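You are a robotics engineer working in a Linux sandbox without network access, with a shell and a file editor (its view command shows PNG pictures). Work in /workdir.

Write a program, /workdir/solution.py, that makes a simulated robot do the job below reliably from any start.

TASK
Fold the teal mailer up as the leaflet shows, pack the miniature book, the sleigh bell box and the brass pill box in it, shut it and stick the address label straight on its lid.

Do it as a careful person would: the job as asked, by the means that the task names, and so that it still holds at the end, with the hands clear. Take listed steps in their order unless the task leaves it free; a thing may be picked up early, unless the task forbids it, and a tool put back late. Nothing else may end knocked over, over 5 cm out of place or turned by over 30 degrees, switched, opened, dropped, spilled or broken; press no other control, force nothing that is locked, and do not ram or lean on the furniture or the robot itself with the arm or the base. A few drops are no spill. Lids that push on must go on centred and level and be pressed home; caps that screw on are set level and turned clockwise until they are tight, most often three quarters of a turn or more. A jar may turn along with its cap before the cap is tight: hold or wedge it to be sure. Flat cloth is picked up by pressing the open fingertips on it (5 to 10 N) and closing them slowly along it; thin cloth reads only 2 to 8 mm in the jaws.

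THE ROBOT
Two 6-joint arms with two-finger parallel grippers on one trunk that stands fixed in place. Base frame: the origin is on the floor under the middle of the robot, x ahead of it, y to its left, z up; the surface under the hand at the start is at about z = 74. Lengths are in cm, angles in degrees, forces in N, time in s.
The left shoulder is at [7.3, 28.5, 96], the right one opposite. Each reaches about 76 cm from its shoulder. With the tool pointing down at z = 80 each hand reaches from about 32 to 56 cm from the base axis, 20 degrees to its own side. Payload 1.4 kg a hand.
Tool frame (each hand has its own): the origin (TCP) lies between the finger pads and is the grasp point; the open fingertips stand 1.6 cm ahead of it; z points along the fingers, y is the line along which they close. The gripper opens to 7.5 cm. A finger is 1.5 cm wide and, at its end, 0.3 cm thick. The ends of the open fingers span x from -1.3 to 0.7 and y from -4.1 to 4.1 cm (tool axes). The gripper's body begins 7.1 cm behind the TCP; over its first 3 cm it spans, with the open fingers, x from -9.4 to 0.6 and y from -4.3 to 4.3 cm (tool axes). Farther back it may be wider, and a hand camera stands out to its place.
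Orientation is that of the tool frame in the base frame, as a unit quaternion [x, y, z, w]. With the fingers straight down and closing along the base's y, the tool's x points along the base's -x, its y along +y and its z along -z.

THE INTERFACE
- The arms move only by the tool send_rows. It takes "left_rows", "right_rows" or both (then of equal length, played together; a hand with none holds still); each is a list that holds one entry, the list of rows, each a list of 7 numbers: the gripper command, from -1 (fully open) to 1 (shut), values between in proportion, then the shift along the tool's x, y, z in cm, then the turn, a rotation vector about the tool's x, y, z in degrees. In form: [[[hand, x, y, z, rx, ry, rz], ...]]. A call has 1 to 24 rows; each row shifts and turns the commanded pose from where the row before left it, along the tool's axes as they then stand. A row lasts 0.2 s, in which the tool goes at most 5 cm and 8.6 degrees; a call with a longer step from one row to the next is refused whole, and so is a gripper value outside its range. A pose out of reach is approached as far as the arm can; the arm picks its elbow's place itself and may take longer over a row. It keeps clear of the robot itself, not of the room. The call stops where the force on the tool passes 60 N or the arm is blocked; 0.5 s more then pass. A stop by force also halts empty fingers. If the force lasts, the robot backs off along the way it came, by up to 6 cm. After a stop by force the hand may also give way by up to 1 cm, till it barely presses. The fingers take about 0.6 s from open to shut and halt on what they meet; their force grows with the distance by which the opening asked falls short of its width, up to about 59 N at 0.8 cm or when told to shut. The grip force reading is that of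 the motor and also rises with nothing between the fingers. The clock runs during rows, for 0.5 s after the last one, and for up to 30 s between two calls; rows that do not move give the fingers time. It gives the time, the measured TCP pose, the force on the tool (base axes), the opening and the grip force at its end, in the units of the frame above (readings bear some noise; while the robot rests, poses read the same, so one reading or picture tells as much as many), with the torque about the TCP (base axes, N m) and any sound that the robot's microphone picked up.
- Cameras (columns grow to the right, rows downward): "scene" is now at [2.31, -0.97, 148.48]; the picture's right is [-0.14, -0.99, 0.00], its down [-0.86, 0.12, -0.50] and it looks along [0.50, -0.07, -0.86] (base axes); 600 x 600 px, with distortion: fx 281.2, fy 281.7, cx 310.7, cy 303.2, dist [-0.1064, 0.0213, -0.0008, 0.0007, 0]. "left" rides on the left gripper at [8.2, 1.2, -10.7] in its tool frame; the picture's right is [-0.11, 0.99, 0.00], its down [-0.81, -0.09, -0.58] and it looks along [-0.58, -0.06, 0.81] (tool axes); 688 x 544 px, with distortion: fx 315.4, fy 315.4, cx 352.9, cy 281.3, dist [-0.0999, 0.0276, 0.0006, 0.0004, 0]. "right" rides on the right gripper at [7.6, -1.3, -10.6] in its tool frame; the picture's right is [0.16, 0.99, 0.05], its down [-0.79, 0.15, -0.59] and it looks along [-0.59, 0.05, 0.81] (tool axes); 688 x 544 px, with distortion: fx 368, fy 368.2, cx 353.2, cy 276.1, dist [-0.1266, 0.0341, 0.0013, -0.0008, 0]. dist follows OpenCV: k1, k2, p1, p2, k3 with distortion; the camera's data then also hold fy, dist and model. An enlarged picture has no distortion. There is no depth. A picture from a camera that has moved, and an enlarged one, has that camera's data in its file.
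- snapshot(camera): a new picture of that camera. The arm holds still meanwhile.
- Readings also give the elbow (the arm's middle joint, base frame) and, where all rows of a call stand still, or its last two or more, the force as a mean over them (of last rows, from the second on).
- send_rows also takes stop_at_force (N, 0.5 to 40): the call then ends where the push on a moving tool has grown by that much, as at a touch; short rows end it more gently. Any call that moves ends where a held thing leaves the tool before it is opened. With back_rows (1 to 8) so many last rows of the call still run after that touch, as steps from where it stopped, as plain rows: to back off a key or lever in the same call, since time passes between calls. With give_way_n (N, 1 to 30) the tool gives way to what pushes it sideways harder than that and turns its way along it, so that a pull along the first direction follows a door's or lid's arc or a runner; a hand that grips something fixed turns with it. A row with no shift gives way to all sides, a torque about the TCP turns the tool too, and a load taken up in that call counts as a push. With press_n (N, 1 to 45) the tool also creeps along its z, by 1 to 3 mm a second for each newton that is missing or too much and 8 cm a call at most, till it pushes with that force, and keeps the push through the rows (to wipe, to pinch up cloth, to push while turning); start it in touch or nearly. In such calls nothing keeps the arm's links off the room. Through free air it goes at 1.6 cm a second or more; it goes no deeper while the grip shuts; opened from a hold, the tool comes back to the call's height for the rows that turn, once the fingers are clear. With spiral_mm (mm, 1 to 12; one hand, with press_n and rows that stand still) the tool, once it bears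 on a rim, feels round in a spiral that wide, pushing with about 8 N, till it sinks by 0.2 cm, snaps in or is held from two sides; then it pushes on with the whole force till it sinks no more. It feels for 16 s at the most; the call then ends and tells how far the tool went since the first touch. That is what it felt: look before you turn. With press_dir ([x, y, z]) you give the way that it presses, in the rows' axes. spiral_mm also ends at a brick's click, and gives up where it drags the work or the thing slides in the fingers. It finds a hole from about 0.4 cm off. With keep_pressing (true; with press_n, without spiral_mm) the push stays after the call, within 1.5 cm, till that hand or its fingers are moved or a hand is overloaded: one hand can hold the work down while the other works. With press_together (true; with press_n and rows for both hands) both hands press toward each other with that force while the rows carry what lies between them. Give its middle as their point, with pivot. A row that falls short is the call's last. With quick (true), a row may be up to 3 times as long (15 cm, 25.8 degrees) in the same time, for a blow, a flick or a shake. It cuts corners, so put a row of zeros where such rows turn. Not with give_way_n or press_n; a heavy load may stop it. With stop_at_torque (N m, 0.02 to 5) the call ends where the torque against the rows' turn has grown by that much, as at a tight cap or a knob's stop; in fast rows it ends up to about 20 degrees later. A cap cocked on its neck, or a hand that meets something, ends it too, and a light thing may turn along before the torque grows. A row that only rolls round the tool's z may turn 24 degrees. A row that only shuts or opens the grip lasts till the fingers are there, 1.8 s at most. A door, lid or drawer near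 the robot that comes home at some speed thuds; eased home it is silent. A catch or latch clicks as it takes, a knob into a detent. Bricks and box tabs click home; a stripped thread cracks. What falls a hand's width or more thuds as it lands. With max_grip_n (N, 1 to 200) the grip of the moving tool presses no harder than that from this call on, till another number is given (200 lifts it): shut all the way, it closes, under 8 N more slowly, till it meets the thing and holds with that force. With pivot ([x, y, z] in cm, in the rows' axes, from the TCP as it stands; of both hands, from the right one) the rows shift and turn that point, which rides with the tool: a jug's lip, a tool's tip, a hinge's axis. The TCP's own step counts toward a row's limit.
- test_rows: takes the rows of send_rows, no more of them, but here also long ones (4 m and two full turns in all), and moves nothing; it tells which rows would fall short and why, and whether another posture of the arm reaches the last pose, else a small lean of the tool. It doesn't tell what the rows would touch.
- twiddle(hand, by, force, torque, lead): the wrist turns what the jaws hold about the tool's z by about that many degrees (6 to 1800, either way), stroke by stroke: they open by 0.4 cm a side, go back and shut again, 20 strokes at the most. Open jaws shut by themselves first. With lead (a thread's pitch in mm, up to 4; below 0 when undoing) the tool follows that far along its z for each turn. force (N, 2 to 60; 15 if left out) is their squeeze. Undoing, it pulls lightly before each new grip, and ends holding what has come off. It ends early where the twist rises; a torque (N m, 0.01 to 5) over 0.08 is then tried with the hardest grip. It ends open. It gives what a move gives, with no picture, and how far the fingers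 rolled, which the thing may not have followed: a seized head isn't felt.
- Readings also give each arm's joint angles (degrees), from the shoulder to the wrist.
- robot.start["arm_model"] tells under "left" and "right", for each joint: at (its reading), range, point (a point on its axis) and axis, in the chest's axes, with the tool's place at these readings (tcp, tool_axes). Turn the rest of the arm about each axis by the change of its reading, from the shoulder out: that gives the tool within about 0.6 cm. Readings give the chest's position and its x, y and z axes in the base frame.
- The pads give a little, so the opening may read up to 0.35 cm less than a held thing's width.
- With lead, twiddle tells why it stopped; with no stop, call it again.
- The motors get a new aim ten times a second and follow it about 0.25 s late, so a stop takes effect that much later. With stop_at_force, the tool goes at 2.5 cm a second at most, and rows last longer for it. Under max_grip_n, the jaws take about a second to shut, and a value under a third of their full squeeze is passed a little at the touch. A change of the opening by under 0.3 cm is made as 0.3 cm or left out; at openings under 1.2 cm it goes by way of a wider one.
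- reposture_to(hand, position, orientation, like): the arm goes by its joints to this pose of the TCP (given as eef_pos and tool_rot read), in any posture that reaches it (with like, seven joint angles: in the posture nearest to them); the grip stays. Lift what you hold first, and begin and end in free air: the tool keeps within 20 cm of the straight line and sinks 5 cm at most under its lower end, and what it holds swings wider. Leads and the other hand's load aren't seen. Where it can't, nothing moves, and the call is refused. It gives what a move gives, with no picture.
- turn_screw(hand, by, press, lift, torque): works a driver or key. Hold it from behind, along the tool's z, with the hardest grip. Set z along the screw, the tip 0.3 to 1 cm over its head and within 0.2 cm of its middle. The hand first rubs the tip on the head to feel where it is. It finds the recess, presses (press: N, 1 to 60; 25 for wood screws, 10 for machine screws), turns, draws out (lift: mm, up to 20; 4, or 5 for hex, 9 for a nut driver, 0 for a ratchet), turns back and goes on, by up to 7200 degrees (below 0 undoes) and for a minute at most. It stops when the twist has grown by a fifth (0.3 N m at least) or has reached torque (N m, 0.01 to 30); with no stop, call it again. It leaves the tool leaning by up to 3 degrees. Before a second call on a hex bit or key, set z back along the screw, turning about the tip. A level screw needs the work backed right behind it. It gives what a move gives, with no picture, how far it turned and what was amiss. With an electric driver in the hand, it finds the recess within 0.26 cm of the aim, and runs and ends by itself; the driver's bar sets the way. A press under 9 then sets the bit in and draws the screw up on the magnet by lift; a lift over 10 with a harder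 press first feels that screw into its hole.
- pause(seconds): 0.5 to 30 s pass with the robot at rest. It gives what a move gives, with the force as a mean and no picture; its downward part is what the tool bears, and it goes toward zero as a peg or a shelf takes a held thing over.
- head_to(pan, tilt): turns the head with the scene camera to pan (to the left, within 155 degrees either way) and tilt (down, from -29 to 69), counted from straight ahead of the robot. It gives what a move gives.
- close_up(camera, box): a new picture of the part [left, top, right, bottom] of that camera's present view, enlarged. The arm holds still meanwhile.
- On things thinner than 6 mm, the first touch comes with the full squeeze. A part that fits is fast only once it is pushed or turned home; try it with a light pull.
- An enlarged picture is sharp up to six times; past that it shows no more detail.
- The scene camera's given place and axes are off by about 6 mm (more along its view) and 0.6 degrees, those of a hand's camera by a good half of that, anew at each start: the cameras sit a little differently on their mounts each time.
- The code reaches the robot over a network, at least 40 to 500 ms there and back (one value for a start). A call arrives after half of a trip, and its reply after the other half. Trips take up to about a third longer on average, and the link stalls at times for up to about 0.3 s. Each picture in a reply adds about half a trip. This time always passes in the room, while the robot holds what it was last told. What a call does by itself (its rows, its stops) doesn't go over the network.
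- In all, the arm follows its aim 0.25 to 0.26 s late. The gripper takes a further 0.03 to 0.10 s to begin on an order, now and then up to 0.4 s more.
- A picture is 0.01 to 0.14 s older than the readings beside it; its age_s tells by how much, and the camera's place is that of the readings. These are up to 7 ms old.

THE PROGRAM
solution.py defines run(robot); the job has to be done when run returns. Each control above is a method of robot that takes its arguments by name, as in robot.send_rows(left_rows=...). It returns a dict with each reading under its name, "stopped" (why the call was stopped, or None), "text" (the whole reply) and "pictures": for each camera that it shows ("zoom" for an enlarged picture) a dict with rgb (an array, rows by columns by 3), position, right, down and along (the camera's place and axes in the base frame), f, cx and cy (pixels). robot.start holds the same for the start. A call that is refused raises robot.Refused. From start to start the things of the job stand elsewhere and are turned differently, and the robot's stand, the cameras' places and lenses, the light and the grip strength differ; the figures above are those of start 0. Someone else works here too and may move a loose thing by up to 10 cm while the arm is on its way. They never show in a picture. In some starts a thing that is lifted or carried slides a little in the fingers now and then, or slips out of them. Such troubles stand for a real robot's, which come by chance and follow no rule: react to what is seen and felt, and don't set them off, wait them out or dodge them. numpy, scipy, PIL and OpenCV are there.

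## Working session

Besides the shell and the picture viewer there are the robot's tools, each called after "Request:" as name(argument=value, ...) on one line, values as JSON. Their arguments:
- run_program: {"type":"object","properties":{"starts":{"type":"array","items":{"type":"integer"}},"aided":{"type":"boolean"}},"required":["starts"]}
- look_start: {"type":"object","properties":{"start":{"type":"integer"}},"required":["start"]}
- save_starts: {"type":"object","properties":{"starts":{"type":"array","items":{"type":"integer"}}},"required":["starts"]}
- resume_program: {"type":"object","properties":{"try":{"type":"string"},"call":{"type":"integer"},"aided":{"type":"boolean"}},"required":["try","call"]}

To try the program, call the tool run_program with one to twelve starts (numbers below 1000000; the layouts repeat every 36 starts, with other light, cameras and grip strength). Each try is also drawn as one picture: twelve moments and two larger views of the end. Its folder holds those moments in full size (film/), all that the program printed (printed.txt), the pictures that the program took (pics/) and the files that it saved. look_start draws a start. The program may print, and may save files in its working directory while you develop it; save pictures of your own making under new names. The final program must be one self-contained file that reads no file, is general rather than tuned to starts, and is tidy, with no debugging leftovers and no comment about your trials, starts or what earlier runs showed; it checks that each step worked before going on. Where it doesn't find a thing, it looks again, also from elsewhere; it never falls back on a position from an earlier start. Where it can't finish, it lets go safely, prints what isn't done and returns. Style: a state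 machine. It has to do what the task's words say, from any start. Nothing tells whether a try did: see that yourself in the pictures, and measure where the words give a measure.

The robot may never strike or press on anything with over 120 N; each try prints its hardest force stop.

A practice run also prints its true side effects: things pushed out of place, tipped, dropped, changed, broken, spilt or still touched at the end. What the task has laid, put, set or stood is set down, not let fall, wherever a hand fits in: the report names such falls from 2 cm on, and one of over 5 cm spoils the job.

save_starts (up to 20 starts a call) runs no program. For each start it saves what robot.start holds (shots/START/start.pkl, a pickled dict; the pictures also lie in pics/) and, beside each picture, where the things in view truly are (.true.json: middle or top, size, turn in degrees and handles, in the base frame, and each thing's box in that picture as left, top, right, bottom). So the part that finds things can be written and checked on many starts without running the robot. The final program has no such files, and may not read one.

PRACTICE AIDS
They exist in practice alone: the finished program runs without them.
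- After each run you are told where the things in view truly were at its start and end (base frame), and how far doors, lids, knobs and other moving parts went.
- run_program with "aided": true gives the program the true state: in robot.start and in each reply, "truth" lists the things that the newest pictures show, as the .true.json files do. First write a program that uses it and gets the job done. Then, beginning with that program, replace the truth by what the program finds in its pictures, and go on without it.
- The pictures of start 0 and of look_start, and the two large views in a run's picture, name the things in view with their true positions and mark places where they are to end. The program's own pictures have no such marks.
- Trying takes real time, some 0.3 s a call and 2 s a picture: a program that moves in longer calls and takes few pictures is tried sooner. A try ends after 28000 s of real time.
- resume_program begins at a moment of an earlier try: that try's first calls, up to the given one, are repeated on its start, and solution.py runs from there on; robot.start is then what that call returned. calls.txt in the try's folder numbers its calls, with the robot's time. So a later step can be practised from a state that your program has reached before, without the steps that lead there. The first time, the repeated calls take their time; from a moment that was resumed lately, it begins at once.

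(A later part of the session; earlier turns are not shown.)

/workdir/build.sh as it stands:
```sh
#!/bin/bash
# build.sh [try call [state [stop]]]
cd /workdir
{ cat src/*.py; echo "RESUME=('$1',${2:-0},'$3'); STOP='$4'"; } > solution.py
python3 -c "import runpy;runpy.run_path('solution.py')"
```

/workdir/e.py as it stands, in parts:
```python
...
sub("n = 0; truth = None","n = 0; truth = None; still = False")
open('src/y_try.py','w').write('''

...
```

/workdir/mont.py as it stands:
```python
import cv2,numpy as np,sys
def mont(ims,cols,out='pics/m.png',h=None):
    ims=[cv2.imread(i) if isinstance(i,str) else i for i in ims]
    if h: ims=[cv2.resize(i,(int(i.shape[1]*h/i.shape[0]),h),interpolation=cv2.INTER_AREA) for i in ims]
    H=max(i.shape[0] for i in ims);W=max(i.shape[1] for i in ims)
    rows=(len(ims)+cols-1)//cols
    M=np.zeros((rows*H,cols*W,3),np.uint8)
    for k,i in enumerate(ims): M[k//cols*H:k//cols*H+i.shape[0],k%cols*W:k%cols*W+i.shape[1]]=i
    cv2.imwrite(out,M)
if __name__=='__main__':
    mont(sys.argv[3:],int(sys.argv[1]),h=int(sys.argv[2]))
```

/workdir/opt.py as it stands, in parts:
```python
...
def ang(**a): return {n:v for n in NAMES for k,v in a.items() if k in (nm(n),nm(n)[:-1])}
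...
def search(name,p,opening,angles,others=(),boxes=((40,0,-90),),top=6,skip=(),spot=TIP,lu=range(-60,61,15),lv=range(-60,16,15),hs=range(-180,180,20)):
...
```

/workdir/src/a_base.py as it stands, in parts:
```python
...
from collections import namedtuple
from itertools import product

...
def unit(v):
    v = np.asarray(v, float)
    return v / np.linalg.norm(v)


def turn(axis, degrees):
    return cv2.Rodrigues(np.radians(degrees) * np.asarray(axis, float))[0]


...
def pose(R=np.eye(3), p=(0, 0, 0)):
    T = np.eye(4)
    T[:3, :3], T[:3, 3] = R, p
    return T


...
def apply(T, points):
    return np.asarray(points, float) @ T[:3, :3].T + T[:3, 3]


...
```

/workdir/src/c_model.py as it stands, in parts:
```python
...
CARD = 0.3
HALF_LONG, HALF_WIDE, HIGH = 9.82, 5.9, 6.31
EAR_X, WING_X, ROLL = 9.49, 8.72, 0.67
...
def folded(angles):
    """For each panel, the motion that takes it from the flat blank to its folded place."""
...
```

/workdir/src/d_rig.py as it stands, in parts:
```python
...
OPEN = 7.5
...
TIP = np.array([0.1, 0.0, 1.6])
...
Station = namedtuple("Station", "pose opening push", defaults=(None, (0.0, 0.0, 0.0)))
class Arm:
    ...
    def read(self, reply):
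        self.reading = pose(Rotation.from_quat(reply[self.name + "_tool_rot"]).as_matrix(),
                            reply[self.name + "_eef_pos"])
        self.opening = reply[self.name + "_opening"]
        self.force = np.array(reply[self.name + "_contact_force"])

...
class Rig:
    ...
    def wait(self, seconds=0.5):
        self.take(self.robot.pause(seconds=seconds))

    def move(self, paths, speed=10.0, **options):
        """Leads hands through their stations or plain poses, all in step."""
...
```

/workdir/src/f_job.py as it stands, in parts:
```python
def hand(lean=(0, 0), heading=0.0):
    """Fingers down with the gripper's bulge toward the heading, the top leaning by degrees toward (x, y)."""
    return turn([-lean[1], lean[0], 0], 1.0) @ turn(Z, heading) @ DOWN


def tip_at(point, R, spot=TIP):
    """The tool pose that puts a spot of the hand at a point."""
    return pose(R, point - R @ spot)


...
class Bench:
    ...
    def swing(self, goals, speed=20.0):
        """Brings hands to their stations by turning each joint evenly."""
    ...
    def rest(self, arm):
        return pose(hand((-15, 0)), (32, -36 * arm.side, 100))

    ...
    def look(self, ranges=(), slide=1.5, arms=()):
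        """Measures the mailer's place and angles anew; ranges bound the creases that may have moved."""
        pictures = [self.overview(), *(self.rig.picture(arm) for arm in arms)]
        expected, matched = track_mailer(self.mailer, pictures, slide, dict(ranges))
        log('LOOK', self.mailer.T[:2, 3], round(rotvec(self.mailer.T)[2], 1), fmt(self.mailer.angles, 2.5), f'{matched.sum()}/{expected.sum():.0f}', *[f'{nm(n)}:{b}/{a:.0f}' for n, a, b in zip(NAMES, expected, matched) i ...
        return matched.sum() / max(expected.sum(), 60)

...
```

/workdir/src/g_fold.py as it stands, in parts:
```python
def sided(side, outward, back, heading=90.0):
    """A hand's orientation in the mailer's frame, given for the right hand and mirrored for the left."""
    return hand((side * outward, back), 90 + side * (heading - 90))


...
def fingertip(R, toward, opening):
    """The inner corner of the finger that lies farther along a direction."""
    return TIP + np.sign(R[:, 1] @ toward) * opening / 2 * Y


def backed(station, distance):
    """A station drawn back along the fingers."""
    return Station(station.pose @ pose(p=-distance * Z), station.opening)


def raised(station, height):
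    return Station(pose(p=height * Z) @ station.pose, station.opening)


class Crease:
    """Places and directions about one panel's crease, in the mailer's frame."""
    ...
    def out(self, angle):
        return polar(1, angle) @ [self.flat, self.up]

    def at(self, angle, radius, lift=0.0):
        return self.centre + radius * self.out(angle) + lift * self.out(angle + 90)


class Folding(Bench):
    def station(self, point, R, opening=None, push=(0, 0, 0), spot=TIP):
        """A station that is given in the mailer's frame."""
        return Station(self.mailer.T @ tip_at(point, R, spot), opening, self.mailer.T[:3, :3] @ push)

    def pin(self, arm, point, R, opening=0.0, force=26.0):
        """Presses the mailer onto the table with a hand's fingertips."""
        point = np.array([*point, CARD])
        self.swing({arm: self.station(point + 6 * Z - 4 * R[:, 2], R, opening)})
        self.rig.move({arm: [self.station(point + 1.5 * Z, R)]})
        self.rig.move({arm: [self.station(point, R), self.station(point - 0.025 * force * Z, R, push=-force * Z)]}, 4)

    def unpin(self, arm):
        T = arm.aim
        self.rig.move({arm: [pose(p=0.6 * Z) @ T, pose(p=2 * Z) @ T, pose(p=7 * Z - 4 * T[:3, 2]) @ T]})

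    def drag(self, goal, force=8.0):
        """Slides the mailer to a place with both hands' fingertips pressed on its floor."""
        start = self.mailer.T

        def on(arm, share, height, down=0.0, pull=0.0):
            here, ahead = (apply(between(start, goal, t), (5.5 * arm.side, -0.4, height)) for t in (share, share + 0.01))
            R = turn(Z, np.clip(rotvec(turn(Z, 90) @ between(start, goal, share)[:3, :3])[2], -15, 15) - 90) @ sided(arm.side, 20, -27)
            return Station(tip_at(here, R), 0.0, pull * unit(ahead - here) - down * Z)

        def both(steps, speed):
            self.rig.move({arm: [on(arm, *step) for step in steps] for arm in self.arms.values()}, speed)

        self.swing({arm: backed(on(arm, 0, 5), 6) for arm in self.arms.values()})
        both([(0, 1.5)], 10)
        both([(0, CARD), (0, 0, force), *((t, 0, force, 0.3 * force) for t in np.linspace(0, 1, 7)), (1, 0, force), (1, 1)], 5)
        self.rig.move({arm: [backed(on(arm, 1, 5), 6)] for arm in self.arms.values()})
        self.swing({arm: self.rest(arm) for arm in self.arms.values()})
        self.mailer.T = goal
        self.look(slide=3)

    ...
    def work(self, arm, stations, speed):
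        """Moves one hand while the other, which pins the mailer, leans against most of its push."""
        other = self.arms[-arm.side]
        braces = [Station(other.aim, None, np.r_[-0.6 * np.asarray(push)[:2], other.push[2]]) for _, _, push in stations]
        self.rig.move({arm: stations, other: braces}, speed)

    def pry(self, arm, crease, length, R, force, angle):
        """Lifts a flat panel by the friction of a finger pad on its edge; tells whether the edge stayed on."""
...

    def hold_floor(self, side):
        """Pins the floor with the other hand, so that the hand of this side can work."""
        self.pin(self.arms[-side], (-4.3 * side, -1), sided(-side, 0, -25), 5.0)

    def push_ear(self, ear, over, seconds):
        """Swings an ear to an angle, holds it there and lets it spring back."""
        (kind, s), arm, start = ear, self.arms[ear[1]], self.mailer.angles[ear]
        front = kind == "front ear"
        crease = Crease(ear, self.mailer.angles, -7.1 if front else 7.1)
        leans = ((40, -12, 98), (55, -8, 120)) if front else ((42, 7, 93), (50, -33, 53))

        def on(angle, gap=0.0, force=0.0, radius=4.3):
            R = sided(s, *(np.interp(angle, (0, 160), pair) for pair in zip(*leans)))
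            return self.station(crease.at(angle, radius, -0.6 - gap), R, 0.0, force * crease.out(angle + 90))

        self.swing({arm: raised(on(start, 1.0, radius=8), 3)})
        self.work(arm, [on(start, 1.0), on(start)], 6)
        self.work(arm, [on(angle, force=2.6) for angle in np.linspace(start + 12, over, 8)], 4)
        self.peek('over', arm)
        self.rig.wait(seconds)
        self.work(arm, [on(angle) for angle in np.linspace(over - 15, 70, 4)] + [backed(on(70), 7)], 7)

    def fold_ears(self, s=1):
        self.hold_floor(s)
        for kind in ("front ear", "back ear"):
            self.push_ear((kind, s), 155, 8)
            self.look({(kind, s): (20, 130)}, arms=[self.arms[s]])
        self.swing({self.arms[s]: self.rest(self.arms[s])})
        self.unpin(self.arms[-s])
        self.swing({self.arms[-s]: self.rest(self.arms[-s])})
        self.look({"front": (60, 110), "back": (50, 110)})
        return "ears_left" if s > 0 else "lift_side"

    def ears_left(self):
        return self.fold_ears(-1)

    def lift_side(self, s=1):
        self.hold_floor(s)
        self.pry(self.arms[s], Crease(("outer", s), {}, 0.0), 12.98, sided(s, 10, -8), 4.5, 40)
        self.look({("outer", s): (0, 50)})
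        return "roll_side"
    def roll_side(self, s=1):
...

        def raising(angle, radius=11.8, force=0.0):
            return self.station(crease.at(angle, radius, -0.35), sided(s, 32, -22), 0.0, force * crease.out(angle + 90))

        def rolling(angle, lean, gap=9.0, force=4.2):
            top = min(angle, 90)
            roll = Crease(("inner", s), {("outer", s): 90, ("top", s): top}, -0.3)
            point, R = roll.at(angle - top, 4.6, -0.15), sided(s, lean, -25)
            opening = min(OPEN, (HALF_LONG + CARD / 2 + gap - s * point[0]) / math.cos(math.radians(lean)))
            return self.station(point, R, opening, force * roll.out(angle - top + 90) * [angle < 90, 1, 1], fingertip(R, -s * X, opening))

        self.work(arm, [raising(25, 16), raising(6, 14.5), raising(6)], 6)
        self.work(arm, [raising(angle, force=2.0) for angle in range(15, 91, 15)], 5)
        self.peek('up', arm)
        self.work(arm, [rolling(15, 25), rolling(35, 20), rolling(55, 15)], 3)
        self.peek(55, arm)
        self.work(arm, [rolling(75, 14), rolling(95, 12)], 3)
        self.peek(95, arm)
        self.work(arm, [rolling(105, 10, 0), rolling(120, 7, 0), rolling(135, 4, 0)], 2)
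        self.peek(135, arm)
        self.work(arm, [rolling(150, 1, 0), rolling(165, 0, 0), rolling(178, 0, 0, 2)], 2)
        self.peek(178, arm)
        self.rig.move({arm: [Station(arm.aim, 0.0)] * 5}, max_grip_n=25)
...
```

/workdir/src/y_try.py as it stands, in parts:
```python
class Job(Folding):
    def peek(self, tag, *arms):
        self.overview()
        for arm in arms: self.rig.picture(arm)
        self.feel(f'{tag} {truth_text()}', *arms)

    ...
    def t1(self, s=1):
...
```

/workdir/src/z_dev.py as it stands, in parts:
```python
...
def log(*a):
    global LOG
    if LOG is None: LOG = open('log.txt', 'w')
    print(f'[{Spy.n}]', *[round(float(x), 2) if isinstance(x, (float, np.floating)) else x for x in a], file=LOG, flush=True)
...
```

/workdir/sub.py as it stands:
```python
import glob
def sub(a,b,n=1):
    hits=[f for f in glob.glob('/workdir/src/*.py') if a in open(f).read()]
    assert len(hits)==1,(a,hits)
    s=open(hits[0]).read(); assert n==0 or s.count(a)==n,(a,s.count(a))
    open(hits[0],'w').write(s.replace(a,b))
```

```bash
cd /workdir && ./lg
```

```text
09:37:17
runs/027_start15
[186] STATE t1 cpu 0.33
[194] (2, 5, 10) front=77 back=68 Or=3 Tr=3 FEr=102 BEr=92 @40.9,-0.4,-98 | [21.1  0.   1.5] [-6.1 -0.   0.9] 3.04
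[197] (18,) front=77 back=68 Or=4 Tr=5 Ir=5 FEr=102 BEr=92 @40.9,-0.4,-98 | [21.   0.   2.2] [-6.1 -0.3  1.6] 3.04
[200] (26,) front=77 back=68 Or=4 Tr=9 Ir=8 FEr=102 BEr=92 @40.9,-0.4,-98 | [20.8 -0.   3. ] [-6.5 -0.   0.3] 3.04
[203] (35,) front=77 back=68 Or=5 Tr=12 Ir=11 FEr=102 BEr=92 @40.9,-0.4,-98 | [20.5 -0.   3.7] [-6.4 -0.3  0.4] 3.04
[206] (45,) front=77 back=68 Or=3 Tr=22 Ir=15 FEr=102 BEr=92 @40.9,-0.4,-98 | [19.8 -0.   4.7] [-6.5 -0.1 -1.5] 3.04
[209] (55,) front=77 back=68 Tr=40 Ir=14 FEr=102 BEr=92 @40.9,-0.4,-98 | [18.6 -0.   5.4] [-5.1 -0.3 -1.4] 3.03
[212] free front=77 back=68 Tr=18 FEr=102 BEr=92 @40.9,-0.4,-98 | [21.7 -0.1  5.3] [ 0.1 -0.1  0.6] 2.99
[216] (21, 2) front=77 back=68 Tr=25 Ir=4 FEr=102 BEr=92 @40.9,-0.4,-98 | [21.6 -0.5  1.6] [-1.9  0.2  0. ] 0.0
[219] (20, 3.2) front=77 back=68 Or=3 Tr=32 Ir=7 FEr=102 BEr=92 @40.9,-0.4,-98 | [20.8 -0.4  2.8] [-3.   0.7 -1.4] 0.0
[222] (18.5, 4) front=77 back=68 Or=7 Tr=39 Ir=10 FEr=102 BEr=92 @40.9,-0.4,-98 | [19.1 -0.3  3.6] [-2.2  0.5 -0.8] 0.0
[225] (17, 4.7) front=77 back=68 Or=8 Tr=49 Ir=12 FEr=102 BEr=92 @40.9,-0.4,-98 | [18.  -0.3  4.2] [-4.   0.6 -1.5] 0.0
[228] (15.5, 5.8) front=77 back=68 Or=14 Tr=67 Ir=12 FEr=102 BEr=92 @40.9,-0.4,-98 | [16.4 -0.3  5.3] [-2.7  0.3 -0.4] 0.0
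[231] (14, 6.8) front=77 back=68 Or=25 Tr=73 Ir=11 FEr=102 BEr=92 @40.9,-0.4,-98 | [14.9 -0.3  6.3] [-2.7  0.2 -0.6] 0.0
[234] (12, 7.7) front=77 back=68 Or=44 Tr=74 Ir=9 FEr=102 BEr=92 @40.9,-0.4,-98 | [12.7 -0.3  7.5] [-3.6  1.2 -2.2] 0.0
[237] (10, 8) front=77 back=68 Or=62 Tr=74 Ir=8 FEr=102 BEr=92 @40.9,-0.4,-98 | [10.2 -0.3  8. ] [-1.6  0.7 -1.2] 0.0
[240] (8, 8) front=77 back=68 Or=77 Tr=72 Ir=8 FEr=102 BEr=92 @40.9,-0.4,-98 | [ 8.2 -0.2  8. ] [-0.7  0.5 -0.9] 0.0
[243] (6, 8) front=77 back=69 Or=93 Tr=62 Ir=6 FEr=103 BEr=110 @40.9,-0.4,-98 | [ 6.3 -0.3  7.9] [-1.4  0.4 -1.1] 0.02
[246] (4, 8) front=73 back=72 Or=100 Tr=60 Ir=11 FEr=136 BEr=127 @40.9,-0.4,-98 | [ 5.3 -0.2  7.4] [-4.3  1.1 -3. ] 0.02
[247] END None
```

```bash
cd /workdir && cat > t2.py <<'EOF'
from opt import *
B=((40,-4,-90),(40,8,-90),(40,0,-97))
for p in ((-5,3,.3),(-2,3,.3)):
  search('left',p,0,[ang(back=b,front=f) for b,f in ((92,0),(92,90),(92,140),(80,165))],[(tip_at(q,hand((20,-16),180)),0) for q in ((3,-12,0),(3,-6,5),(3,-1,2.5))],boxes=B,lu=range(-60,-19,10),lv=range(-40,1,10),hs=range(-20,181,20))
EOF
python3 t2.py
```

```text
-0.5 carr/Wl (-20, -40, 100) | -0.5 carr/Wl (-30, -40, 80) | -0.5 body/FEl (-40, -20, 160) | -0.6 carr/front (-30, -40, 120) | -0.6 j5/Wl (-50, -10, 0) | -0.7 carr/Wl (-30, -40, 100) | 
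-0.8 table (-40, -40, 80) | -1.1 body/FEl (-40, -40, 100) | -1.1 carr/Wl (-50, -40, 100) | -1.1 carr/BEl (-60, -40, 120) | -1.2 body/Wl (-40, -30, 120) | -1.2 carr/Wl (-50, -30, 100) | 
```

```bash
cd /workdir && python3 - <<'EOF'
s=open('src/y_try.py').read(); s=s[:s.index('    def t1')]
s+='''    def t1(self):
        left, right = self.rig.left, self.rig.right
        self.pin(left, (1, 4.5), hand((-40, -3), 75))
        crease = Crease("front", {}, 2.5)
        R = hand((20, -16), 180)
        def on(a, radius, push=0.0):
            return self.station(crease.at(a, radius, -0.3 * (a > 5)), R, 0.0, push * crease.out(max(a + 90, 135)))
        self.swing({right: raised(on(60, 5), 5)}); self.work(right, [on(60, 5)], 6); self.peek('before', right)
        for top, force, secs in ((141, 5, 2), (141, 5, 4), (148, 10, 1), (155, 15, 1)):
            self.work(right, [on(78, 5.2), on(95, 5.2, 2), on(110, 5.2, 4), on(125, 5.2, 5), on(139, 5.2, 5), on(top, 5.2, force)], 4)
            self.peek('over', right)
            for _ in range(secs): self.rig.wait(30)
            self.peek('held', right)
            self.work(right, [on(a, 5.0) for a in range(140, 59, -20)], 6)
            self.peek('free', right)
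            self.rig.wait(30)
            self.peek('later', right)
'''
open('src/y_try.py','w').write(s)
EOF
./build.sh 023_start15 89 t1 next
```

```text
(no output)
```

Request:
resume_program(try="023_start15", call=89, aided=true)

```text
start 15: the program ran to its end; ended at 590 s after 60 calls; force stops 0; side effects: order box is still touched; picture: runs/028_start15/film.png
truly, at the start (base frame, cm): teal mailer middle [42.3, 0.6, 74.4], turned -102.0 degrees; miniature book middle [30.2, -32.8, 75.7], turned 15.0 degrees; teal mailer inside top [42.7, 0.6, 74.5], turned -102.0 degrees; sleigh bell box middle [31.5, -45.4, 75.8], turned -6.0 degrees; brass pill box middle [34.5, -39.5, 75.7], turned -63.0 degrees; address label middle [44.6, 35.9, 81.7], turned -89.0 degrees; order tray middle [32.0, -39.6, 74.9], turned -169.0 degrees; teal mailer right inner wall middle [38.1, -18.8, 74.4], turned to 0.0 degrees (shut 90.0, open 0.0); label feeder middle [48.3, 35.9, 78.0], turned -89.0 degrees; teal mailer right wall top middle [38.8, -15.5, 74.4], turned to 0.0 degrees (shut 90.0, open 0.0); teal mailer right front ear middle [31.0, -9.3, 74.4], turned to -0.0 degrees (shut 90.0, open 0.0); teal mailer right outer wall middle [39.6, -12.1, 74.4], turned to -0.0 degrees (shut 90.0, open 0.0); teal mailer left inner wall middle [46.5, 20.1, 74.4], turned to 0.0 degrees (shut 90.0, open 0.0); teal mailer right back ear middle [48.5, -13.1, 74.4], turned to 0.0 degrees (shut 90.0, open 0.0); teal mailer left front ear middle [36.2, 14.4, 74.4], turned to -0.0 degrees (shut 90.0, open 0.0); mailing carton left flap middle [62.1, 33.3, 83.6], turned to 7.0 degrees (shut -90.0, open 60.0)
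truly, at the end (base frame, cm): teal mailer middle [42.4, 0.6, 74.4], turned -102.0 degrees; miniature book middle [30.2, -32.8, 75.7], turned 15.0 degrees; teal mailer inside top [42.8, 0.5, 74.5], turned -102.0 degrees; sleigh bell box middle [31.5, -45.4, 75.8], turned -6.0 degrees; brass pill box middle [34.5, -39.5, 75.7], turned -63.0 degrees; address label middle [44.6, 35.9, 81.7], turned -89.0 degrees; teal mailer back wall middle [51.2, -1.3, 74.4], turned to 0.0 degrees (shut 90.0, open 0.0); teal mailer front wall middle [36.9, 1.7, 77.5], turned to 95.3 degrees (shut 90.0, open 0.0); teal mailer right front ear middle [32.9, -9.2, 77.6], turned to -41.1 degrees (shut 90.0, open 0.0); teal mailer left back ear middle [53.5, 10.6, 74.4], turned to 0.0 degrees (shut 90.0, open 0.0); teal mailer right back ear middle [48.7, -13.1, 74.4], turned to 0.0 degrees (shut 90.0, open 0.0); teal mailer left outer wall middle [45.0, 13.3, 74.4], turned to 0.0 degrees (shut 90.0, open 0.0); teal mailer lid middle [59.9, -3.1, 74.4], turned to -0.0 degrees (shut 90.0, open 0.0); teal mailer right outer wall middle [39.7, -12.2, 74.4], turned to 0.0 degrees (shut 90.0, open 0.0); teal mailer left front ear middle [37.5, 13.3, 77.6], turned to -41.1 degrees (shut 90.0, open 0.0); teal mailer left wall top middle [45.7, 16.7, 74.4], turned to -0.0 degrees (shut 90.0, open 0.0)
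truly, parts that move: teal mailer right inner wall turns from 90 (shut) to 0 (open) degrees: 0 at the start, 0 to 0 on the way, 0 at the end; teal mailer right wall top turns from 90 (shut) to 0 (open) degrees: 0 at the start, 0 to 0 on the way, -0 at the end; teal mailer right front ear turns from 90 (shut) to 0 (open) degrees: -0 at the start, -72.2 to -0 on the way, -41.1 at the end; teal mailer right outer wall turns from 90 (shut) to 0 (open) degrees: -0 at the start, -0 to -0 on the way, 0 at the end; teal mailer left inner wall turns from 90 (shut) to 0 (open) degrees: 0 at the start, 0 to 0 on the way, 0 at the end; teal mailer right back ear turns from 90 (shut) to 0 (open) degrees: 0 at the start, 0 to 0 on the way, 0 at the end; teal mailer left front ear turns from 90 (shut) to 0 (open) degrees: -0 at the start, -72.2 to -0 on the way, -41.1 at the end; mailing carton left flap turns from -90 (shut) to 60 (open) degrees: 7 at the start, 7 to 7 on the way, 7 at the end
```

```bash
cd /workdir && ./lg
```

```text
09:50:08
runs/028_start15
[89] STATE t1 cpu 0.34
[96] before front=82 @42.4,0.6,-102 | [ 2.7 -8.4  4.2] [ 0.1 -0.7  1.1] 0.0
[99] over front=138 FEl=-6 FEr=-6 @42.4,0.6,-102 | [ 2.7 -2.   3.7] [-0.5  3.2 -4.4] 0.0
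[103] held front=138 FEl=-6 FEr=-6 @42.4,0.6,-102 | [ 2.7 -2.   3.7] [-0.5  3.2 -4.4] 0.0
[106] free front=82 @42.4,0.6,-102 | [ 2.9 -8.2  4.3] [ 0.2 -0.3  0.7] 0.0
[109] later front=82 @42.4,0.6,-102 | [ 2.9 -8.2  4.3] [ 0.2 -0.3  0.7] 0.0
[112] over front=138 FEl=-6 FEr=-6 @42.4,0.6,-102 | [ 2.6 -1.9  3.8] [-0.2  2.8 -4.2] 0.0
[118] held front=138 FEl=-6 FEr=-6 @42.4,0.6,-102 | [ 2.6 -1.9  3.8] [-0.2  2.7 -4.2] 0.0
[121] free front=82 @42.4,0.6,-102 | [ 2.8 -8.3  4.2] [ 0.1 -0.5  1. ] 0.0
[124] later front=82 @42.4,0.6,-102 | [ 2.8 -8.3  4.2] [ 0.1 -0.5  1. ] 0.0
[127] over front=143 FEl=-18 FEr=-18 @42.4,0.6,-102 | [ 2.7 -1.7  3.2] [-0.5  5.5 -9.3] 0.0
[130] held front=145 FEl=-23 FEr=-23 @42.4,0.6,-102 | [ 2.7 -1.6  3.2] [-0.3  5.2 -8.6] 0.0
[133] free front=86 FEl=-11 FEr=-11 @42.4,0.6,-102 | [ 2.8 -8.1  4.3] [ 0.1 -0.3  0.6] 0.0
[136] later front=86 FEl=-11 FEr=-11 @42.4,0.6,-102 | [ 2.8 -8.1  4.3] [ 0.1 -0.3  0.6] 0.0
[139] over front=156 FEl=-58 FEr=-58 @42.4,0.6,-102 | [ 2.6 -1.   2.3] [  0.7   5.1 -11.3] 0.0
[142] held front=159 FEl=-72 FEr=-72 @42.4,0.6,-102 | [ 2.6 -0.9  2. ] [ 1.2  4.1 -9.4] 0.0
[145] free front=95 FEl=-41 FEr=-41 @42.4,0.6,-102 | [ 2.9 -8.1  4.3] [ 0.2 -0.4  0.9] 0.0
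[148] later front=95 FEl=-41 FEr=-41 @42.4,0.6,-102 | [ 2.9 -8.1  4.3] [ 0.2 -0.4  0.9] 0.0
[149] END None
```

```bash
cd /workdir && python3 - <<'EOF'
from sub import sub
s=open('src/y_try.py').read(); s=s[:s.index('    def t1')].rstrip()+'\n'; open('src/y_try.py','w').write(s)
sub('''    def push_ear(''','''    def hold_front(self, side):
        """Pins the floor with one finger of the other hand, while its second finger keeps the front wall upright."""
        arm, R = self.arms[-side], sided(-side, 32, 1.5, 180)

        def on(height, opening, force=0.0):
            return self.station(np.array([-3.5 * side, -2.4, height]), R, opening, -force * Z, fingertip(R, Y, opening))

        self.swing({arm: backed(on(8, OPEN), 3)})
        self.rig.move({arm: [on(7, OPEN), on(1.5, OPEN)]})
        self.rig.move({arm: [on(0.5, OPEN), on(0.3, OPEN, 8), on(0.3, 3.65, 8), on(-0.1, 3.65, 26)]}, 3)

    def push_ear(''')
sub('''        self.hold_floor(s)
        self.pry(self.arms[s], Crease(("outer", s), {}, 0.0), 12.98, sided(s, 10, -8), 4.5, 40)
        self.look({("outer", s): (0, 50)})''','''        self.hold_front(s)
        self.peek('held', self.arms[-s])
        R = sided(s, 0, -25)
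        def ears(z, o): return self.station(np.array([s * EAR_X, 0, z]), R, o)
        self.swing({self.arms[s]: ears(9, 6)})
        self.work(self.arms[s], [ears(2, 6)] + [ears(2, o) for o in (5, 4, 3, 2, 1, .3, .3, .3, 2, 3, 3)] + [ears(9, 3), raised(self.station(np.array([s * 20, 0, 7]), R, 3), 0)], 6)
        self.peek('ears', self.arms[s])
        self.pry(self.arms[s], Crease(("top", s), {}, 0.0), 6.67, sided(s, 10, -8), 5.5, 55)
        self.look({("top", s): (0, 50)})''')
sub("def raising(angle, radius=11.8, force=0.0):","def raising(angle, radius=10.3, force=0.0):")
sub("crease.at(angle, radius, -0.35), sided(s, 32, -22)","crease.at(angle, radius), sided(s, np.interp(angle, (20, 110), (38, 20)), -22)")
sub("[raising(25, 16), raising(6, 14.5), raising(6)], 6","[raising(15, 15.5), raising(2, 14.2), raising(2.5, 11.8), raising(10, 10.5, 1.5)], 5")
sub("[raising(angle, force=2.0) for angle in range(15, 91, 15)], 5)","[raising(angle, force=2.2) for angle in (20, 35, 50, 65)], 4)\n        self.peek('half', arm)\n        self.work(arm, [raising(angle, force=2.0) for angle in (80, 95, 110)], 4)")
sub("[rolling(15, 25), rolling(35, 20), rolling(55, 15)]","[rolling(62, 15)]")
sub("gap=9.0, force=4.2","gap=9.0, force=3.2")
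EOF
./build.sh 025_start15 186 lift_side next; python3 dry.py lift_side,roll_side 40.4 -0.3 -97.4 front=77,back=69,FEr=104,BEr=90
```

```text
-- lift_side
lift_side:1051>hold_front:1016 card=-0.4(Lcarr/front)
lift_side:1055 card=-0.4(Lcarr/front)
lift_side:1056>work:910 card=-0.4(Lcarr/front)
lift_side:1056>work:910 card=-0.4(Lcarr/front)
lift_side:1058>pry:924 card=-0.4(Lcarr/front)
lift_side:1058>pry:925>work:910 card=-0.4(Lcarr/front)
lift_side:1058>pry:927>work:910 card=-0.4(Lcarr/front)
lift_side:1058>pry:927>work:910 card=-0.4(Lcarr/front)
lift_side:1058>pry:930>work:910 card=-0.4(Lcarr/front)
-- roll_side
roll_side:1076>work:910 card=-0.4(Lcarr/front)
roll_side:1077>work:910 card=-0.4(Lcarr/front)
roll_side:1079>work:910 card=-0.4(Lcarr/front)
roll_side:1081>work:910 card=-0.4(Lcarr/front)
roll_side:1083>work:910 card=-0.4(Lcarr/front)
roll_side:1085>work:910 card=-0.4(Lcarr/front)
roll_side:1087>work:910 card=-0.4(Lcarr/front)
roll_side:1089 card=-0.4(Lcarr/front)
roll_side:1091 card=-0.4(Lcarr/front)
roll_side:1093 card=-0.4(Lcarr/front)
roll_side:1094>unpin:879 card=-0.4(Lcarr/front)
time 70
```

```bash
cd /workdir && sed -i 's/sided(-side, 32, 1.5, 180)/sided(-side, 27, 1.5, 180)/; s/-3.5 \* side, -2.4/-4.2 * side, -2.4/' src/g_fold.py && ./build.sh 025_start15 186 lift_side next; python3 dry.py lift_side,roll_side 40.4 -0.3 -97.4 front=90,back=69,FEr=104,BEr=90 | grep -v 'carr/front'
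```

```text
-- lift_side
-- roll_side
time 70
```

Request:
resume_program(try="025_start15", call=186, aided=true)

```text
start 15: the program ran to its end; ended at 448 s after 43 calls; force stops 0; side effects: order box is still touched; picture: runs/029_start15/film.png
truly, at the start (base frame, cm): teal mailer middle [42.3, 0.6, 74.4], turned -102.0 degrees; miniature book middle [30.2, -32.8, 75.7], turned 15.0 degrees; teal mailer inside top [42.7, 0.6, 74.5], turned -102.0 degrees; sleigh bell box middle [31.5, -45.4, 75.8], turned -6.0 degrees; brass pill box middle [34.5, -39.5, 75.7], turned -63.0 degrees; address label middle [44.6, 35.9, 81.7], turned -89.0 degrees; order tray middle [32.0, -39.6, 74.9], turned -169.0 degrees; teal mailer right inner wall middle [38.1, -18.8, 74.4], turned to 0.0 degrees (shut 90.0, open 0.0); label feeder middle [48.3, 35.9, 78.0], turned -89.0 degrees; teal mailer right wall top middle [38.8, -15.5, 74.4], turned to 0.0 degrees (shut 90.0, open 0.0); teal mailer right front ear middle [31.0, -9.3, 74.4], turned to -0.0 degrees (shut 90.0, open 0.0); teal mailer right outer wall middle [39.6, -12.1, 74.4], turned to -0.0 degrees (shut 90.0, open 0.0); teal mailer left inner wall middle [46.5, 20.1, 74.4], turned to 0.0 degrees (shut 90.0, open 0.0); teal mailer right back ear middle [48.5, -13.1, 74.4], turned to 0.0 degrees (shut 90.0, open 0.0); teal mailer left front ear middle [36.2, 14.4, 74.4], turned to -0.0 degrees (shut 90.0, open 0.0); mailing carton left flap middle [62.1, 33.3, 83.6], turned to 7.0 degrees (shut -90.0, open 60.0)
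truly, at the end (base frame, cm): teal mailer middle [41.6, -4.0, 74.4], turned -99.0 degrees; miniature book middle [30.2, -32.8, 75.7], turned 15.0 degrees; teal mailer inside top [42.0, -4.0, 74.5], turned -99.0 degrees; sleigh bell box middle [31.5, -45.4, 75.8], turned -6.0 degrees; brass pill box middle [34.5, -39.5, 75.7], turned -63.0 degrees; teal mailer left front ear middle [37.2, 9.0, 77.4], turned to -0.9 degrees (shut 90.0, open 0.0); teal mailer front wall middle [35.3, -3.0, 77.5], turned to 81.9 degrees (shut 90.0, open 0.0); teal mailer right inner wall middle [39.7, -15.7, 82.1], turned to 65.3 degrees (shut 90.0, open 0.0); teal mailer left outer wall middle [43.7, 8.9, 74.4], turned to 0.0 degrees (shut 90.0, open 0.0); teal mailer right wall top middle [39.4, -17.8, 79.6], turned to 19.9 degrees (shut 90.0, open 0.0); teal mailer right lid wing middle [49.8, -16.5, 85.7], turned to 2.0 degrees (shut 90.0, open 0.0); teal mailer right back ear middle [44.5, -14.2, 78.2], turned to 87.2 degrees (shut 90.0, open 0.0); teal mailer left wall top middle [44.2, 12.3, 74.4], turned to 0.6 degrees (shut 90.0, open 0.0); teal mailer right front ear middle [36.4, -12.3, 77.8], turned to 98.8 degrees (shut 90.0, open 0.0); teal mailer right outer wall middle [39.7, -15.7, 76.8], turned to 50.3 degrees (shut 90.0, open 0.0); teal mailer left back ear middle [50.5, 6.9, 77.2], turned to -1.5 degrees (shut 90.0, open 0.0)
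truly, parts that move: teal mailer right inner wall turns from 90 (shut) to 0 (open) degrees: 0 at the start, 0 to 111.2 on the way, 65.3 at the end; teal mailer right wall top turns from 90 (shut) to 0 (open) degrees: 0 at the start, 0 to 52.2 on the way, 19.9 at the end; teal mailer right front ear turns from 90 (shut) to 0 (open) degrees: -0 at the start, -0 to 101.8 on the way, 98.8 at the end; teal mailer right outer wall turns from 90 (shut) to 0 (open) degrees: -0 at the start, -0 to 90.8 on the way, 50.3 at the end; teal mailer left inner wall turns from 90 (shut) to 0 (open) degrees: 0 at the start, 0 to 0.1 on the way, 0.1 at the end; teal mailer right back ear turns from 90 (shut) to 0 (open) degrees: 0 at the start, 0 to 97.3 on the way, 87.2 at the end; teal mailer left front ear turns from 90 (shut) to 0 (open) degrees: -0 at the start, -1.1 to -0 on the way, -0.9 at the end; mailing carton left flap turns from -90 (shut) to 60 (open) degrees: 7 at the start, 7 to 7 on the way, 7 at the end
```

```bash
cd /workdir && ./lg; python3 mont.py 4 340 $(ls runs/029*/*_r.jpg | tail -7) $(ls runs/029*/*_s.jpg | tail -1)
```

```text
09:54:25
runs/029_start15
[186] STATE lift_side cpu 0.33
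[191] held front=86 back=68 FEr=102 BEr=92 @40.3,-0.4,-97 | [-4.8 -5.9 -0.6] [  0.2   0.2 -25.6] 3.59
[196] ears front=86 back=68 FEr=89 BEr=92 @40.3,-0.4,-97 | [20.1 -0.1  6.9] [-0.2 -0.5  0.9] 2.98
[200] pry True [-5.61 -0.24 -2.18]
[202] LOOK [39.87 -0.23] -97.0 front=77 back=69 Tr=17 FEr=104 BEr=93 252/312 front:27/46 back:0/13 FEl:8/18 | true front=86 back=68 Tr=15 Ir=3 FEr=89 BEr=92 @40.4,-0.4,-97
[203] STATE roll_side cpu 0.86
[207] half front=86 Or=56 Tr=25 Ir=8 FEr=89 BEr=92 @40.4,-0.3,-97 | [13.8 -0.   9.8] [-1.  -0.5  0.8] 0.0
[210] up front=86 Or=91 Tr=37 Ir=13 FEr=100 BEr=96 @40.4,-0.3,-97 | [ 6.3 -0.1  9.5] [-1.2 -1.3  1.6] 0.0
[213] 55 front=86 Or=90 Tr=52 Ir=15 FEr=102 BEr=97 @40.4,-0.3,-97 | [ 7.7 -0.   8.2] [ 1.5 -0.4 -0.2] 7.46
[216] 95 front=86 back=68 Or=87 Tr=46 Ir=57 FEr=102 BEr=91 @40.4,-0.3,-97 | [7.7 0.  5.3] [ 2.2 -0.6 -0.2] 7.46
[219] 135 front=86 back=68 Or=89 Tr=22 Ir=103 FEr=102 BEr=89 @40.4,-0.3,-97 | [ 7.6 -0.   4. ] [-0.8  1.6 -6.9] 4.91
[222] 178 front=86 back=68 Or=89 Tr=20 Ir=106 FEr=102 BEr=89 @40.4,-0.3,-97 | [ 7.5 -0.1  3.9] [  0.4   4.1 -10.5] 4.69
[225] squeezed front=86 back=69 Or=89 Tr=19 Ir=108 FEr=101 BEr=89 @40.5,-0.3,-97 | [ 7.6 -0.   3.9] [  0.6   3.9 -10.2] 4.54
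[228] free front=87 back=70 Or=90 Tr=19 Ir=111 FEr=100 BEr=89 @40.2,-1.1,-99 tilt7 | [ 8.4 -0.6  7. ] [ 5.6 -4.  17.3] 3.6
[229] TEXT ['stopped in row 4 (right hand): the held thing left the tool; the commanded pose is now the measured one']
[229] Traceback (most recent call last):
  File "solution.py", line 1175, in run
    state = getattr(job, state)()
  File "solution.py", line 1093, in roll_side
    self.swing({arm: self.rest(arm)})
  File "solution.py", line 743, in swing
    self.rig.follow({arm: [Station(arm.at(q), grip, np.zeros(3)) for q in np.linspace(start, end, rows + 1)[1:]]
                     for arm, (start, end, grip) in ways.items()}, {})
  File "solution.py", line 387, in follow
    raise Trouble(f"a move was cut short ({reply['stopped']})")
<run_path>.Trouble: a move was cut short (stopped in row 4 (right hand): the held thing left the tool; the commanded pose is now the measured one)
```

View /workdir/pics/m.png

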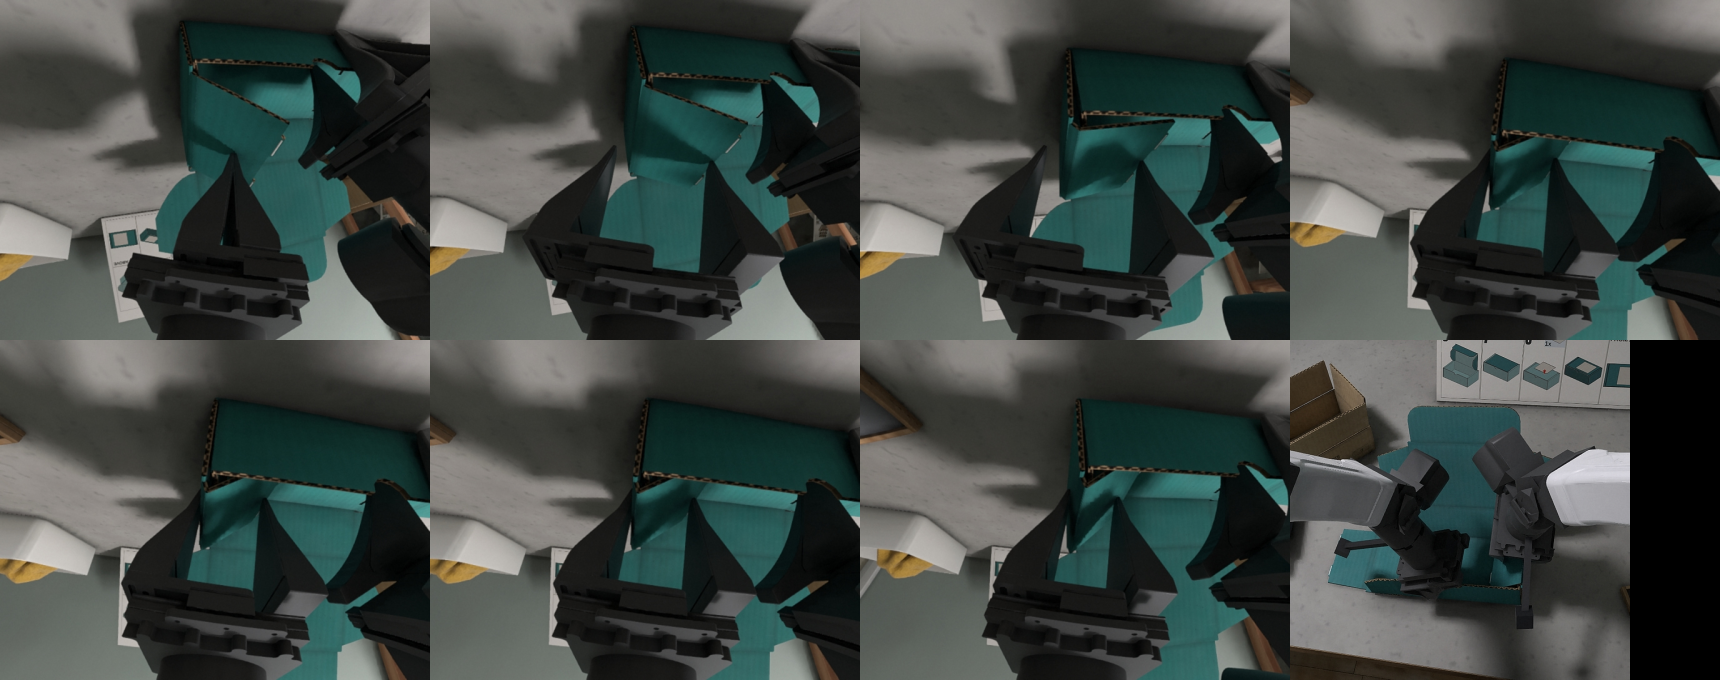

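```bash
cd /workdir && python3 - <<'EOF'
from sub import sub
s=open('src/g_fold.py').read()
a=s.index('    def hold_floor')
s=s[:a]+'''    def hold_floor(self, side):
        """Pins the floor with the other hand, so that the hand of this side can work."""
        self.pin(self.arms[-side], (-2.5 * side, -1), sided(-side, 0, -25), 5.0)

    def clear_hands(self, side):
        self.swing({self.arms[side]: self.rest(self.arms[side])})
        self.unpin(self.arms[-side])
        self.swing({self.arms[-side]: self.rest(self.arms[-side])})

    def push_ear(self, ear, over):
        """Swings an ear to an angle, holds it there and lets it spring back."""
        (kind, s), arm, start = ear, self.arms[ear[1]], self.mailer.angles[ear]
        front = kind == "front ear"
        crease = Crease(ear, self.mailer.angles, -7.0 if front else 7.0)
        leans = ((40, -12, 98), (55, -8, 120)) if front else ((42, 5, 93), (50, -33, 53))

        def on(angle, gap=0.0, force=0.0, radius=4.3):
            R = sided(s, *(np.interp(angle, (0, 160), pair) for pair in zip(*leans)))
            return self.station(crease.at(angle, radius, -0.6 - gap), R, 0.0, force * crease.out(angle + 90))

        self.swing({arm: raised(on(start, 1.0, radius=8), 3)})
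        self.work(arm, [on(start, 1.0), on(start)], 6)
        self.work(arm, [on(angle, force=1.5) for angle in np.linspace(start + 12, over, 8)], 4)
        self.peek('over', arm)
        self.rig.wait(5)
        self.work(arm, [on(angle) for angle in np.linspace(over - 15, 70, 4)] + [backed(on(70), 7)], 7)

    def fold_ears(self, s=1):
        arm = self.arms[s]
        self.hold_floor(s)
        self.push_ear(("front ear", s), 152)
        self.push_ear(("back ear", s), 162)
        self.clear_hands(s)
        self.look({"front": (50, 100), "back": (50, 100), ("front ear", s): (20, 130), ("back ear", s): (20, 130)})
        return "ears_left" if s > 0 else "raise_side"

    def ears_left(self):
        return self.fold_ears(-1)

    def behind_flap(self, s, angle, radius=10.3, force=0.0):
        """The shut fingertips' station on a circle about a side flap's lowest crease."""
        crease, R = Crease(("outer", s), {}, -0.3), sided(s, np.interp(angle, (20, 110), (38, 20)), -22)
        return self.station(crease.at(angle, radius), R, 0.0, force * crease.out(angle + 90))

    def raise_side(self, s=1):
        arm, on = self.arms[s], partial(self.behind_flap, s)
        self.pin(self.arms[-s], (-2 * s, -0.5), sided(-s, 20, -25))
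        self.pry(arm, Crease(("top", s), {}, 0.0), 6.67, sided(s, 10, -8), 5.5, 55)
        self.work(arm, [on(15, 15.5), on(2, 14.2), on(2.5, 11.8), on(10, 10.5, 1.5)], 5)
        self.work(arm, [on(angle, force=1.5) for angle in (20, 35, 50, 65, 80, 95)], 4)
        self.peek('up', arm)
        self.work(arm, [on(angle) for angle in (80, 60, 40)], 8)
        self.unpin(self.arms[-s])
        self.swing({self.arms[-s]: self.rest(self.arms[-s])})
        self.look({("outer", s): (0, 80), ("top", s): (0, 70)})
        return "press_ears"

    def press_ears(self, s=-1):
        arm, ears = self.arms[s], [("front ear", s), ("back ear", s)]
        start = {name: self.mailer.angles[name] for name in ("front", "back")}

        def spots(share, along):
            places = folded({**self.mailer.angles, **{name: a + share * (87 - a) for name, a in start.items()}})
            x, y = np.array([12.42, 11.76]) + along * np.array([2.48, -1.36])
            return [apply(places[ear], (s * x, way * y, CARD / 2)) for ear, way in zip(ears, (-1, 1))]

        along = next(t for t in np.arange(0.3, 1, 0.02) if np.linalg.norm(np.subtract(*spots(0, t))) < 7.6)

        def on(share, lift=0.0, force=0.0):
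            near, far = spots(share, along)
            R = sided(s, 18, 0, 180)
            R = turn(np.cross(Y, unit(far - near)), 57.3) @ R
            return self.station((near + far) / 2 + (lift - 0.025 * force) * Z, R, np.linalg.norm(far - near) - 0.25, -force * Z)

        self.swing({arm: on(0, 7)})
        self.rig.move({arm: [on(0, 1.0)]})
        self.peek('above', arm)
        self.rig.move({arm: [on(0), on(0, 0, 9)]}, 2)
        self.peek('on', arm)
        self.rig.move({arm: [on(share, 0, 9 + 5 * share) for share in np.linspace(0.15, 1, 7)]}, 2)
        self.peek('pressed', arm)
        self.look({"front": (60, 100), "back": (60, 100)}, arms=[arm, self.arms[-s]])
        return "roll_side"

    def roll_side(self, s=1):
        arm = self.arms[s]

        def rolling(angle, lean, gap=9.0, force=2.5):
            top = min(angle * 0.6, 90)
            roll = Crease(("inner", s), {("outer", s): 89, ("top", s): top}, -0.3)
            point, R = roll.at(angle - top, 4.6, -0.15), sided(s, lean, -25)
            opening = min(OPEN, (HALF_LONG + CARD / 2 + gap - s * point[0]) / math.cos(math.radians(lean)))
            return self.station(point, R, opening, force * roll.out(angle - top + 90) * [angle < 90, 1, 1], fingertip(R, -s * X, opening))

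        self.work(arm, [self.behind_flap(s, angle, force=force) for angle, force in ((60, 0), (80, 0.7), (95, 1), (108, 1.2))], 4)
        self.peek('up', arm)
        self.work(arm, [rolling(62, 15, force=1.5)], 1.5)
        self.peek(55, arm)
        self.work(arm, [rolling(75, 14), rolling(95, 12)], 3)
        self.peek(95, arm)
        self.work(arm, [rolling(105, 10, 0), rolling(120, 7, 0), rolling(135, 4, 0)], 2)
        self.peek(135, arm)
        self.work(arm, [rolling(150, 1, 0), rolling(165, 0, 0), rolling(178, 0, 0, 2)], 2)
        self.peek(178, arm)
        self.rig.move({arm: [Station(arm.aim, 0.0)] * 5}, max_grip_n=25)
        self.peek('squeezed', arm)
        self.rig.move({arm: [Station(arm.aim, OPEN)] * 5 + [pose(p=8 * Z) @ arm.aim]}, max_grip_n=200)
        self.peek('free', arm)
        self.clear_hands(s)
        self.mailer.angles.update({(part, s): 90.0 for part in ("outer", "top", "inner")})
        self.look({"front": (60, 110), "back": (50, 110)})
        return "next"
'''
open('src/g_fold.py','w').write(s)
sub('from itertools','from functools import partial\nfrom itertools')
sub('''for t in np.linspace(0, 1, 7)), (1, 0, force), (1, 1)], 5)
''','''for t in np.linspace(0, 1, 7))], 5)
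        for _ in range(2):
            ends = {arm: on(arm, 1, 0).pose for arm in self.arms.values()}
            short = {arm: (apply(T, TIP) - apply(arm.pose(), TIP)) * [1, 1, 0] for arm, T in ends.items()}
            log('short', *short.values())
            self.rig.move({arm: [Station(T, 0.0, arm.push + 1.6 * np.clip(short[arm], -1.5, 1.5))] * 3 for arm, T in ends.items()})
        both([(1, 0, force), (1, 1)], 3)
''')
EOF
./build.sh 025_start15 160 square_up next; python3 dry.py raise_side,press_ears,roll_side 40 -1 -90 front=77,back=69,FE=90,BE=90
```

```text
-- raise_side
-- press_ears
-- roll_side
time 80
```

Request:
resume_program(try="025_start15", call=160, aided=true)

```text
start 15: the program ran to its end; ended at 542 s after 112 calls; force stops 0; side effects: none; picture: runs/030_start15/film.png
truly, at the start (base frame, cm): teal mailer middle [42.3, 0.6, 74.4], turned -102.0 degrees; miniature book middle [30.2, -32.8, 75.7], turned 15.0 degrees; teal mailer inside top [42.7, 0.6, 74.5], turned -102.0 degrees; sleigh bell box middle [31.5, -45.4, 75.8], turned -6.0 degrees; brass pill box middle [34.5, -39.5, 75.7], turned -63.0 degrees; address label middle [44.6, 35.9, 81.7], turned -89.0 degrees; order tray middle [32.0, -39.6, 74.9], turned -169.0 degrees; teal mailer right inner wall middle [38.1, -18.8, 74.4], turned to 0.0 degrees (shut 90.0, open 0.0); label feeder middle [48.3, 35.9, 78.0], turned -89.0 degrees; teal mailer right wall top middle [38.8, -15.5, 74.4], turned to 0.0 degrees (shut 90.0, open 0.0); teal mailer right front ear middle [31.0, -9.3, 74.4], turned to -0.0 degrees (shut 90.0, open 0.0); teal mailer right outer wall middle [39.6, -12.1, 74.4], turned to -0.0 degrees (shut 90.0, open 0.0); teal mailer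 left inner wall middle [46.5, 20.1, 74.4], turned to 0.0 degrees (shut 90.0, open 0.0); teal mailer right back ear middle [48.5, -13.1, 74.4], turned to 0.0 degrees (shut 90.0, open 0.0); teal mailer left front ear middle [36.2, 14.4, 74.4], turned to -0.0 degrees (shut 90.0, open 0.0); mailing carton left flap middle [62.1, 33.3, 83.6], turned to 7.0 degrees (shut -90.0, open 60.0)
truly, at the end (base frame, cm): teal mailer middle [39.9, -0.6, 74.4], turned -93.0 degrees; miniature book middle [30.2, -32.8, 75.7], turned 15.0 degrees; teal mailer inside top [40.3, -0.6, 74.5], turned -93.0 degrees; sleigh bell box middle [31.5, -45.4, 75.8], turned -6.0 degrees; brass pill box middle [34.5, -39.5, 75.7], turned -63.0 degrees; address label middle [44.6, 35.9, 81.7], turned -89.0 degrees; order tray middle [32.0, -39.6, 74.9], turned -169.0 degrees; label feeder middle [48.3, 35.9, 78.0], turned -89.0 degrees; teal mailer right inner wall middle [38.8, -20.4, 74.4], turned to -0.0 degrees (shut 90.0, open 0.0); teal mailer left inner wall middle [41.0, 19.3, 74.4], turned to 0.1 degrees (shut 90.0, open 0.0); teal mailer right wall top middle [39.0, -17.0, 74.4], turned to -0.0 degrees (shut 90.0, open 0.0); teal mailer right lid wing middle [49.7, -12.2, 85.6], turned to 2.0 degrees (shut 90.0, open 0.0); teal mailer left wall top middle [40.8, 15.9, 74.4], turned to 0.2 degrees (shut 90.0, open 0.0); teal mailer right front ear middle [35.7, -9.8, 77.7], turned to 91.3 degrees (shut 90.0, open 0.0); teal mailer right outer wall middle [39.2, -13.5, 74.4], turned to 0.0 degrees (shut 90.0, open 0.0); teal mailer left lid wing middle [51.0, 9.9, 85.6], turned to 0.1 degrees (shut 90.0, open 0.0)
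truly, parts that move: teal mailer right inner wall turns from 90 (shut) to 0 (open) degrees: 0 at the start, 0 to 0 on the way, -0 at the end; teal mailer right wall top turns from 90 (shut) to 0 (open) degrees: 0 at the start, 0 to 0 on the way, -0 at the end; teal mailer right front ear turns from 90 (shut) to 0 (open) degrees: -0 at the start, -1.1 to 158.4 on the way, 91.3 at the end; teal mailer right outer wall turns from 90 (shut) to 0 (open) degrees: -0 at the start, -0 to 0.5 on the way, 0 at the end; teal mailer left inner wall turns from 90 (shut) to 0 (open) degrees: 0 at the start, 0 to 0.1 on the way, 0.1 at the end; teal mailer right back ear turns from 90 (shut) to 0 (open) degrees: 0 at the start, -1.3 to 161.6 on the way, 95.5 at the end; teal mailer left front ear turns from 90 (shut) to 0 (open) degrees: -0 at the start, -1.1 to 161.1 on the way, 94.4 at the end; mailing carton left flap turns from -90 (shut) to 60 (open) degrees: 7 at the start, 7 to 7 on the way, 7 at the end
```

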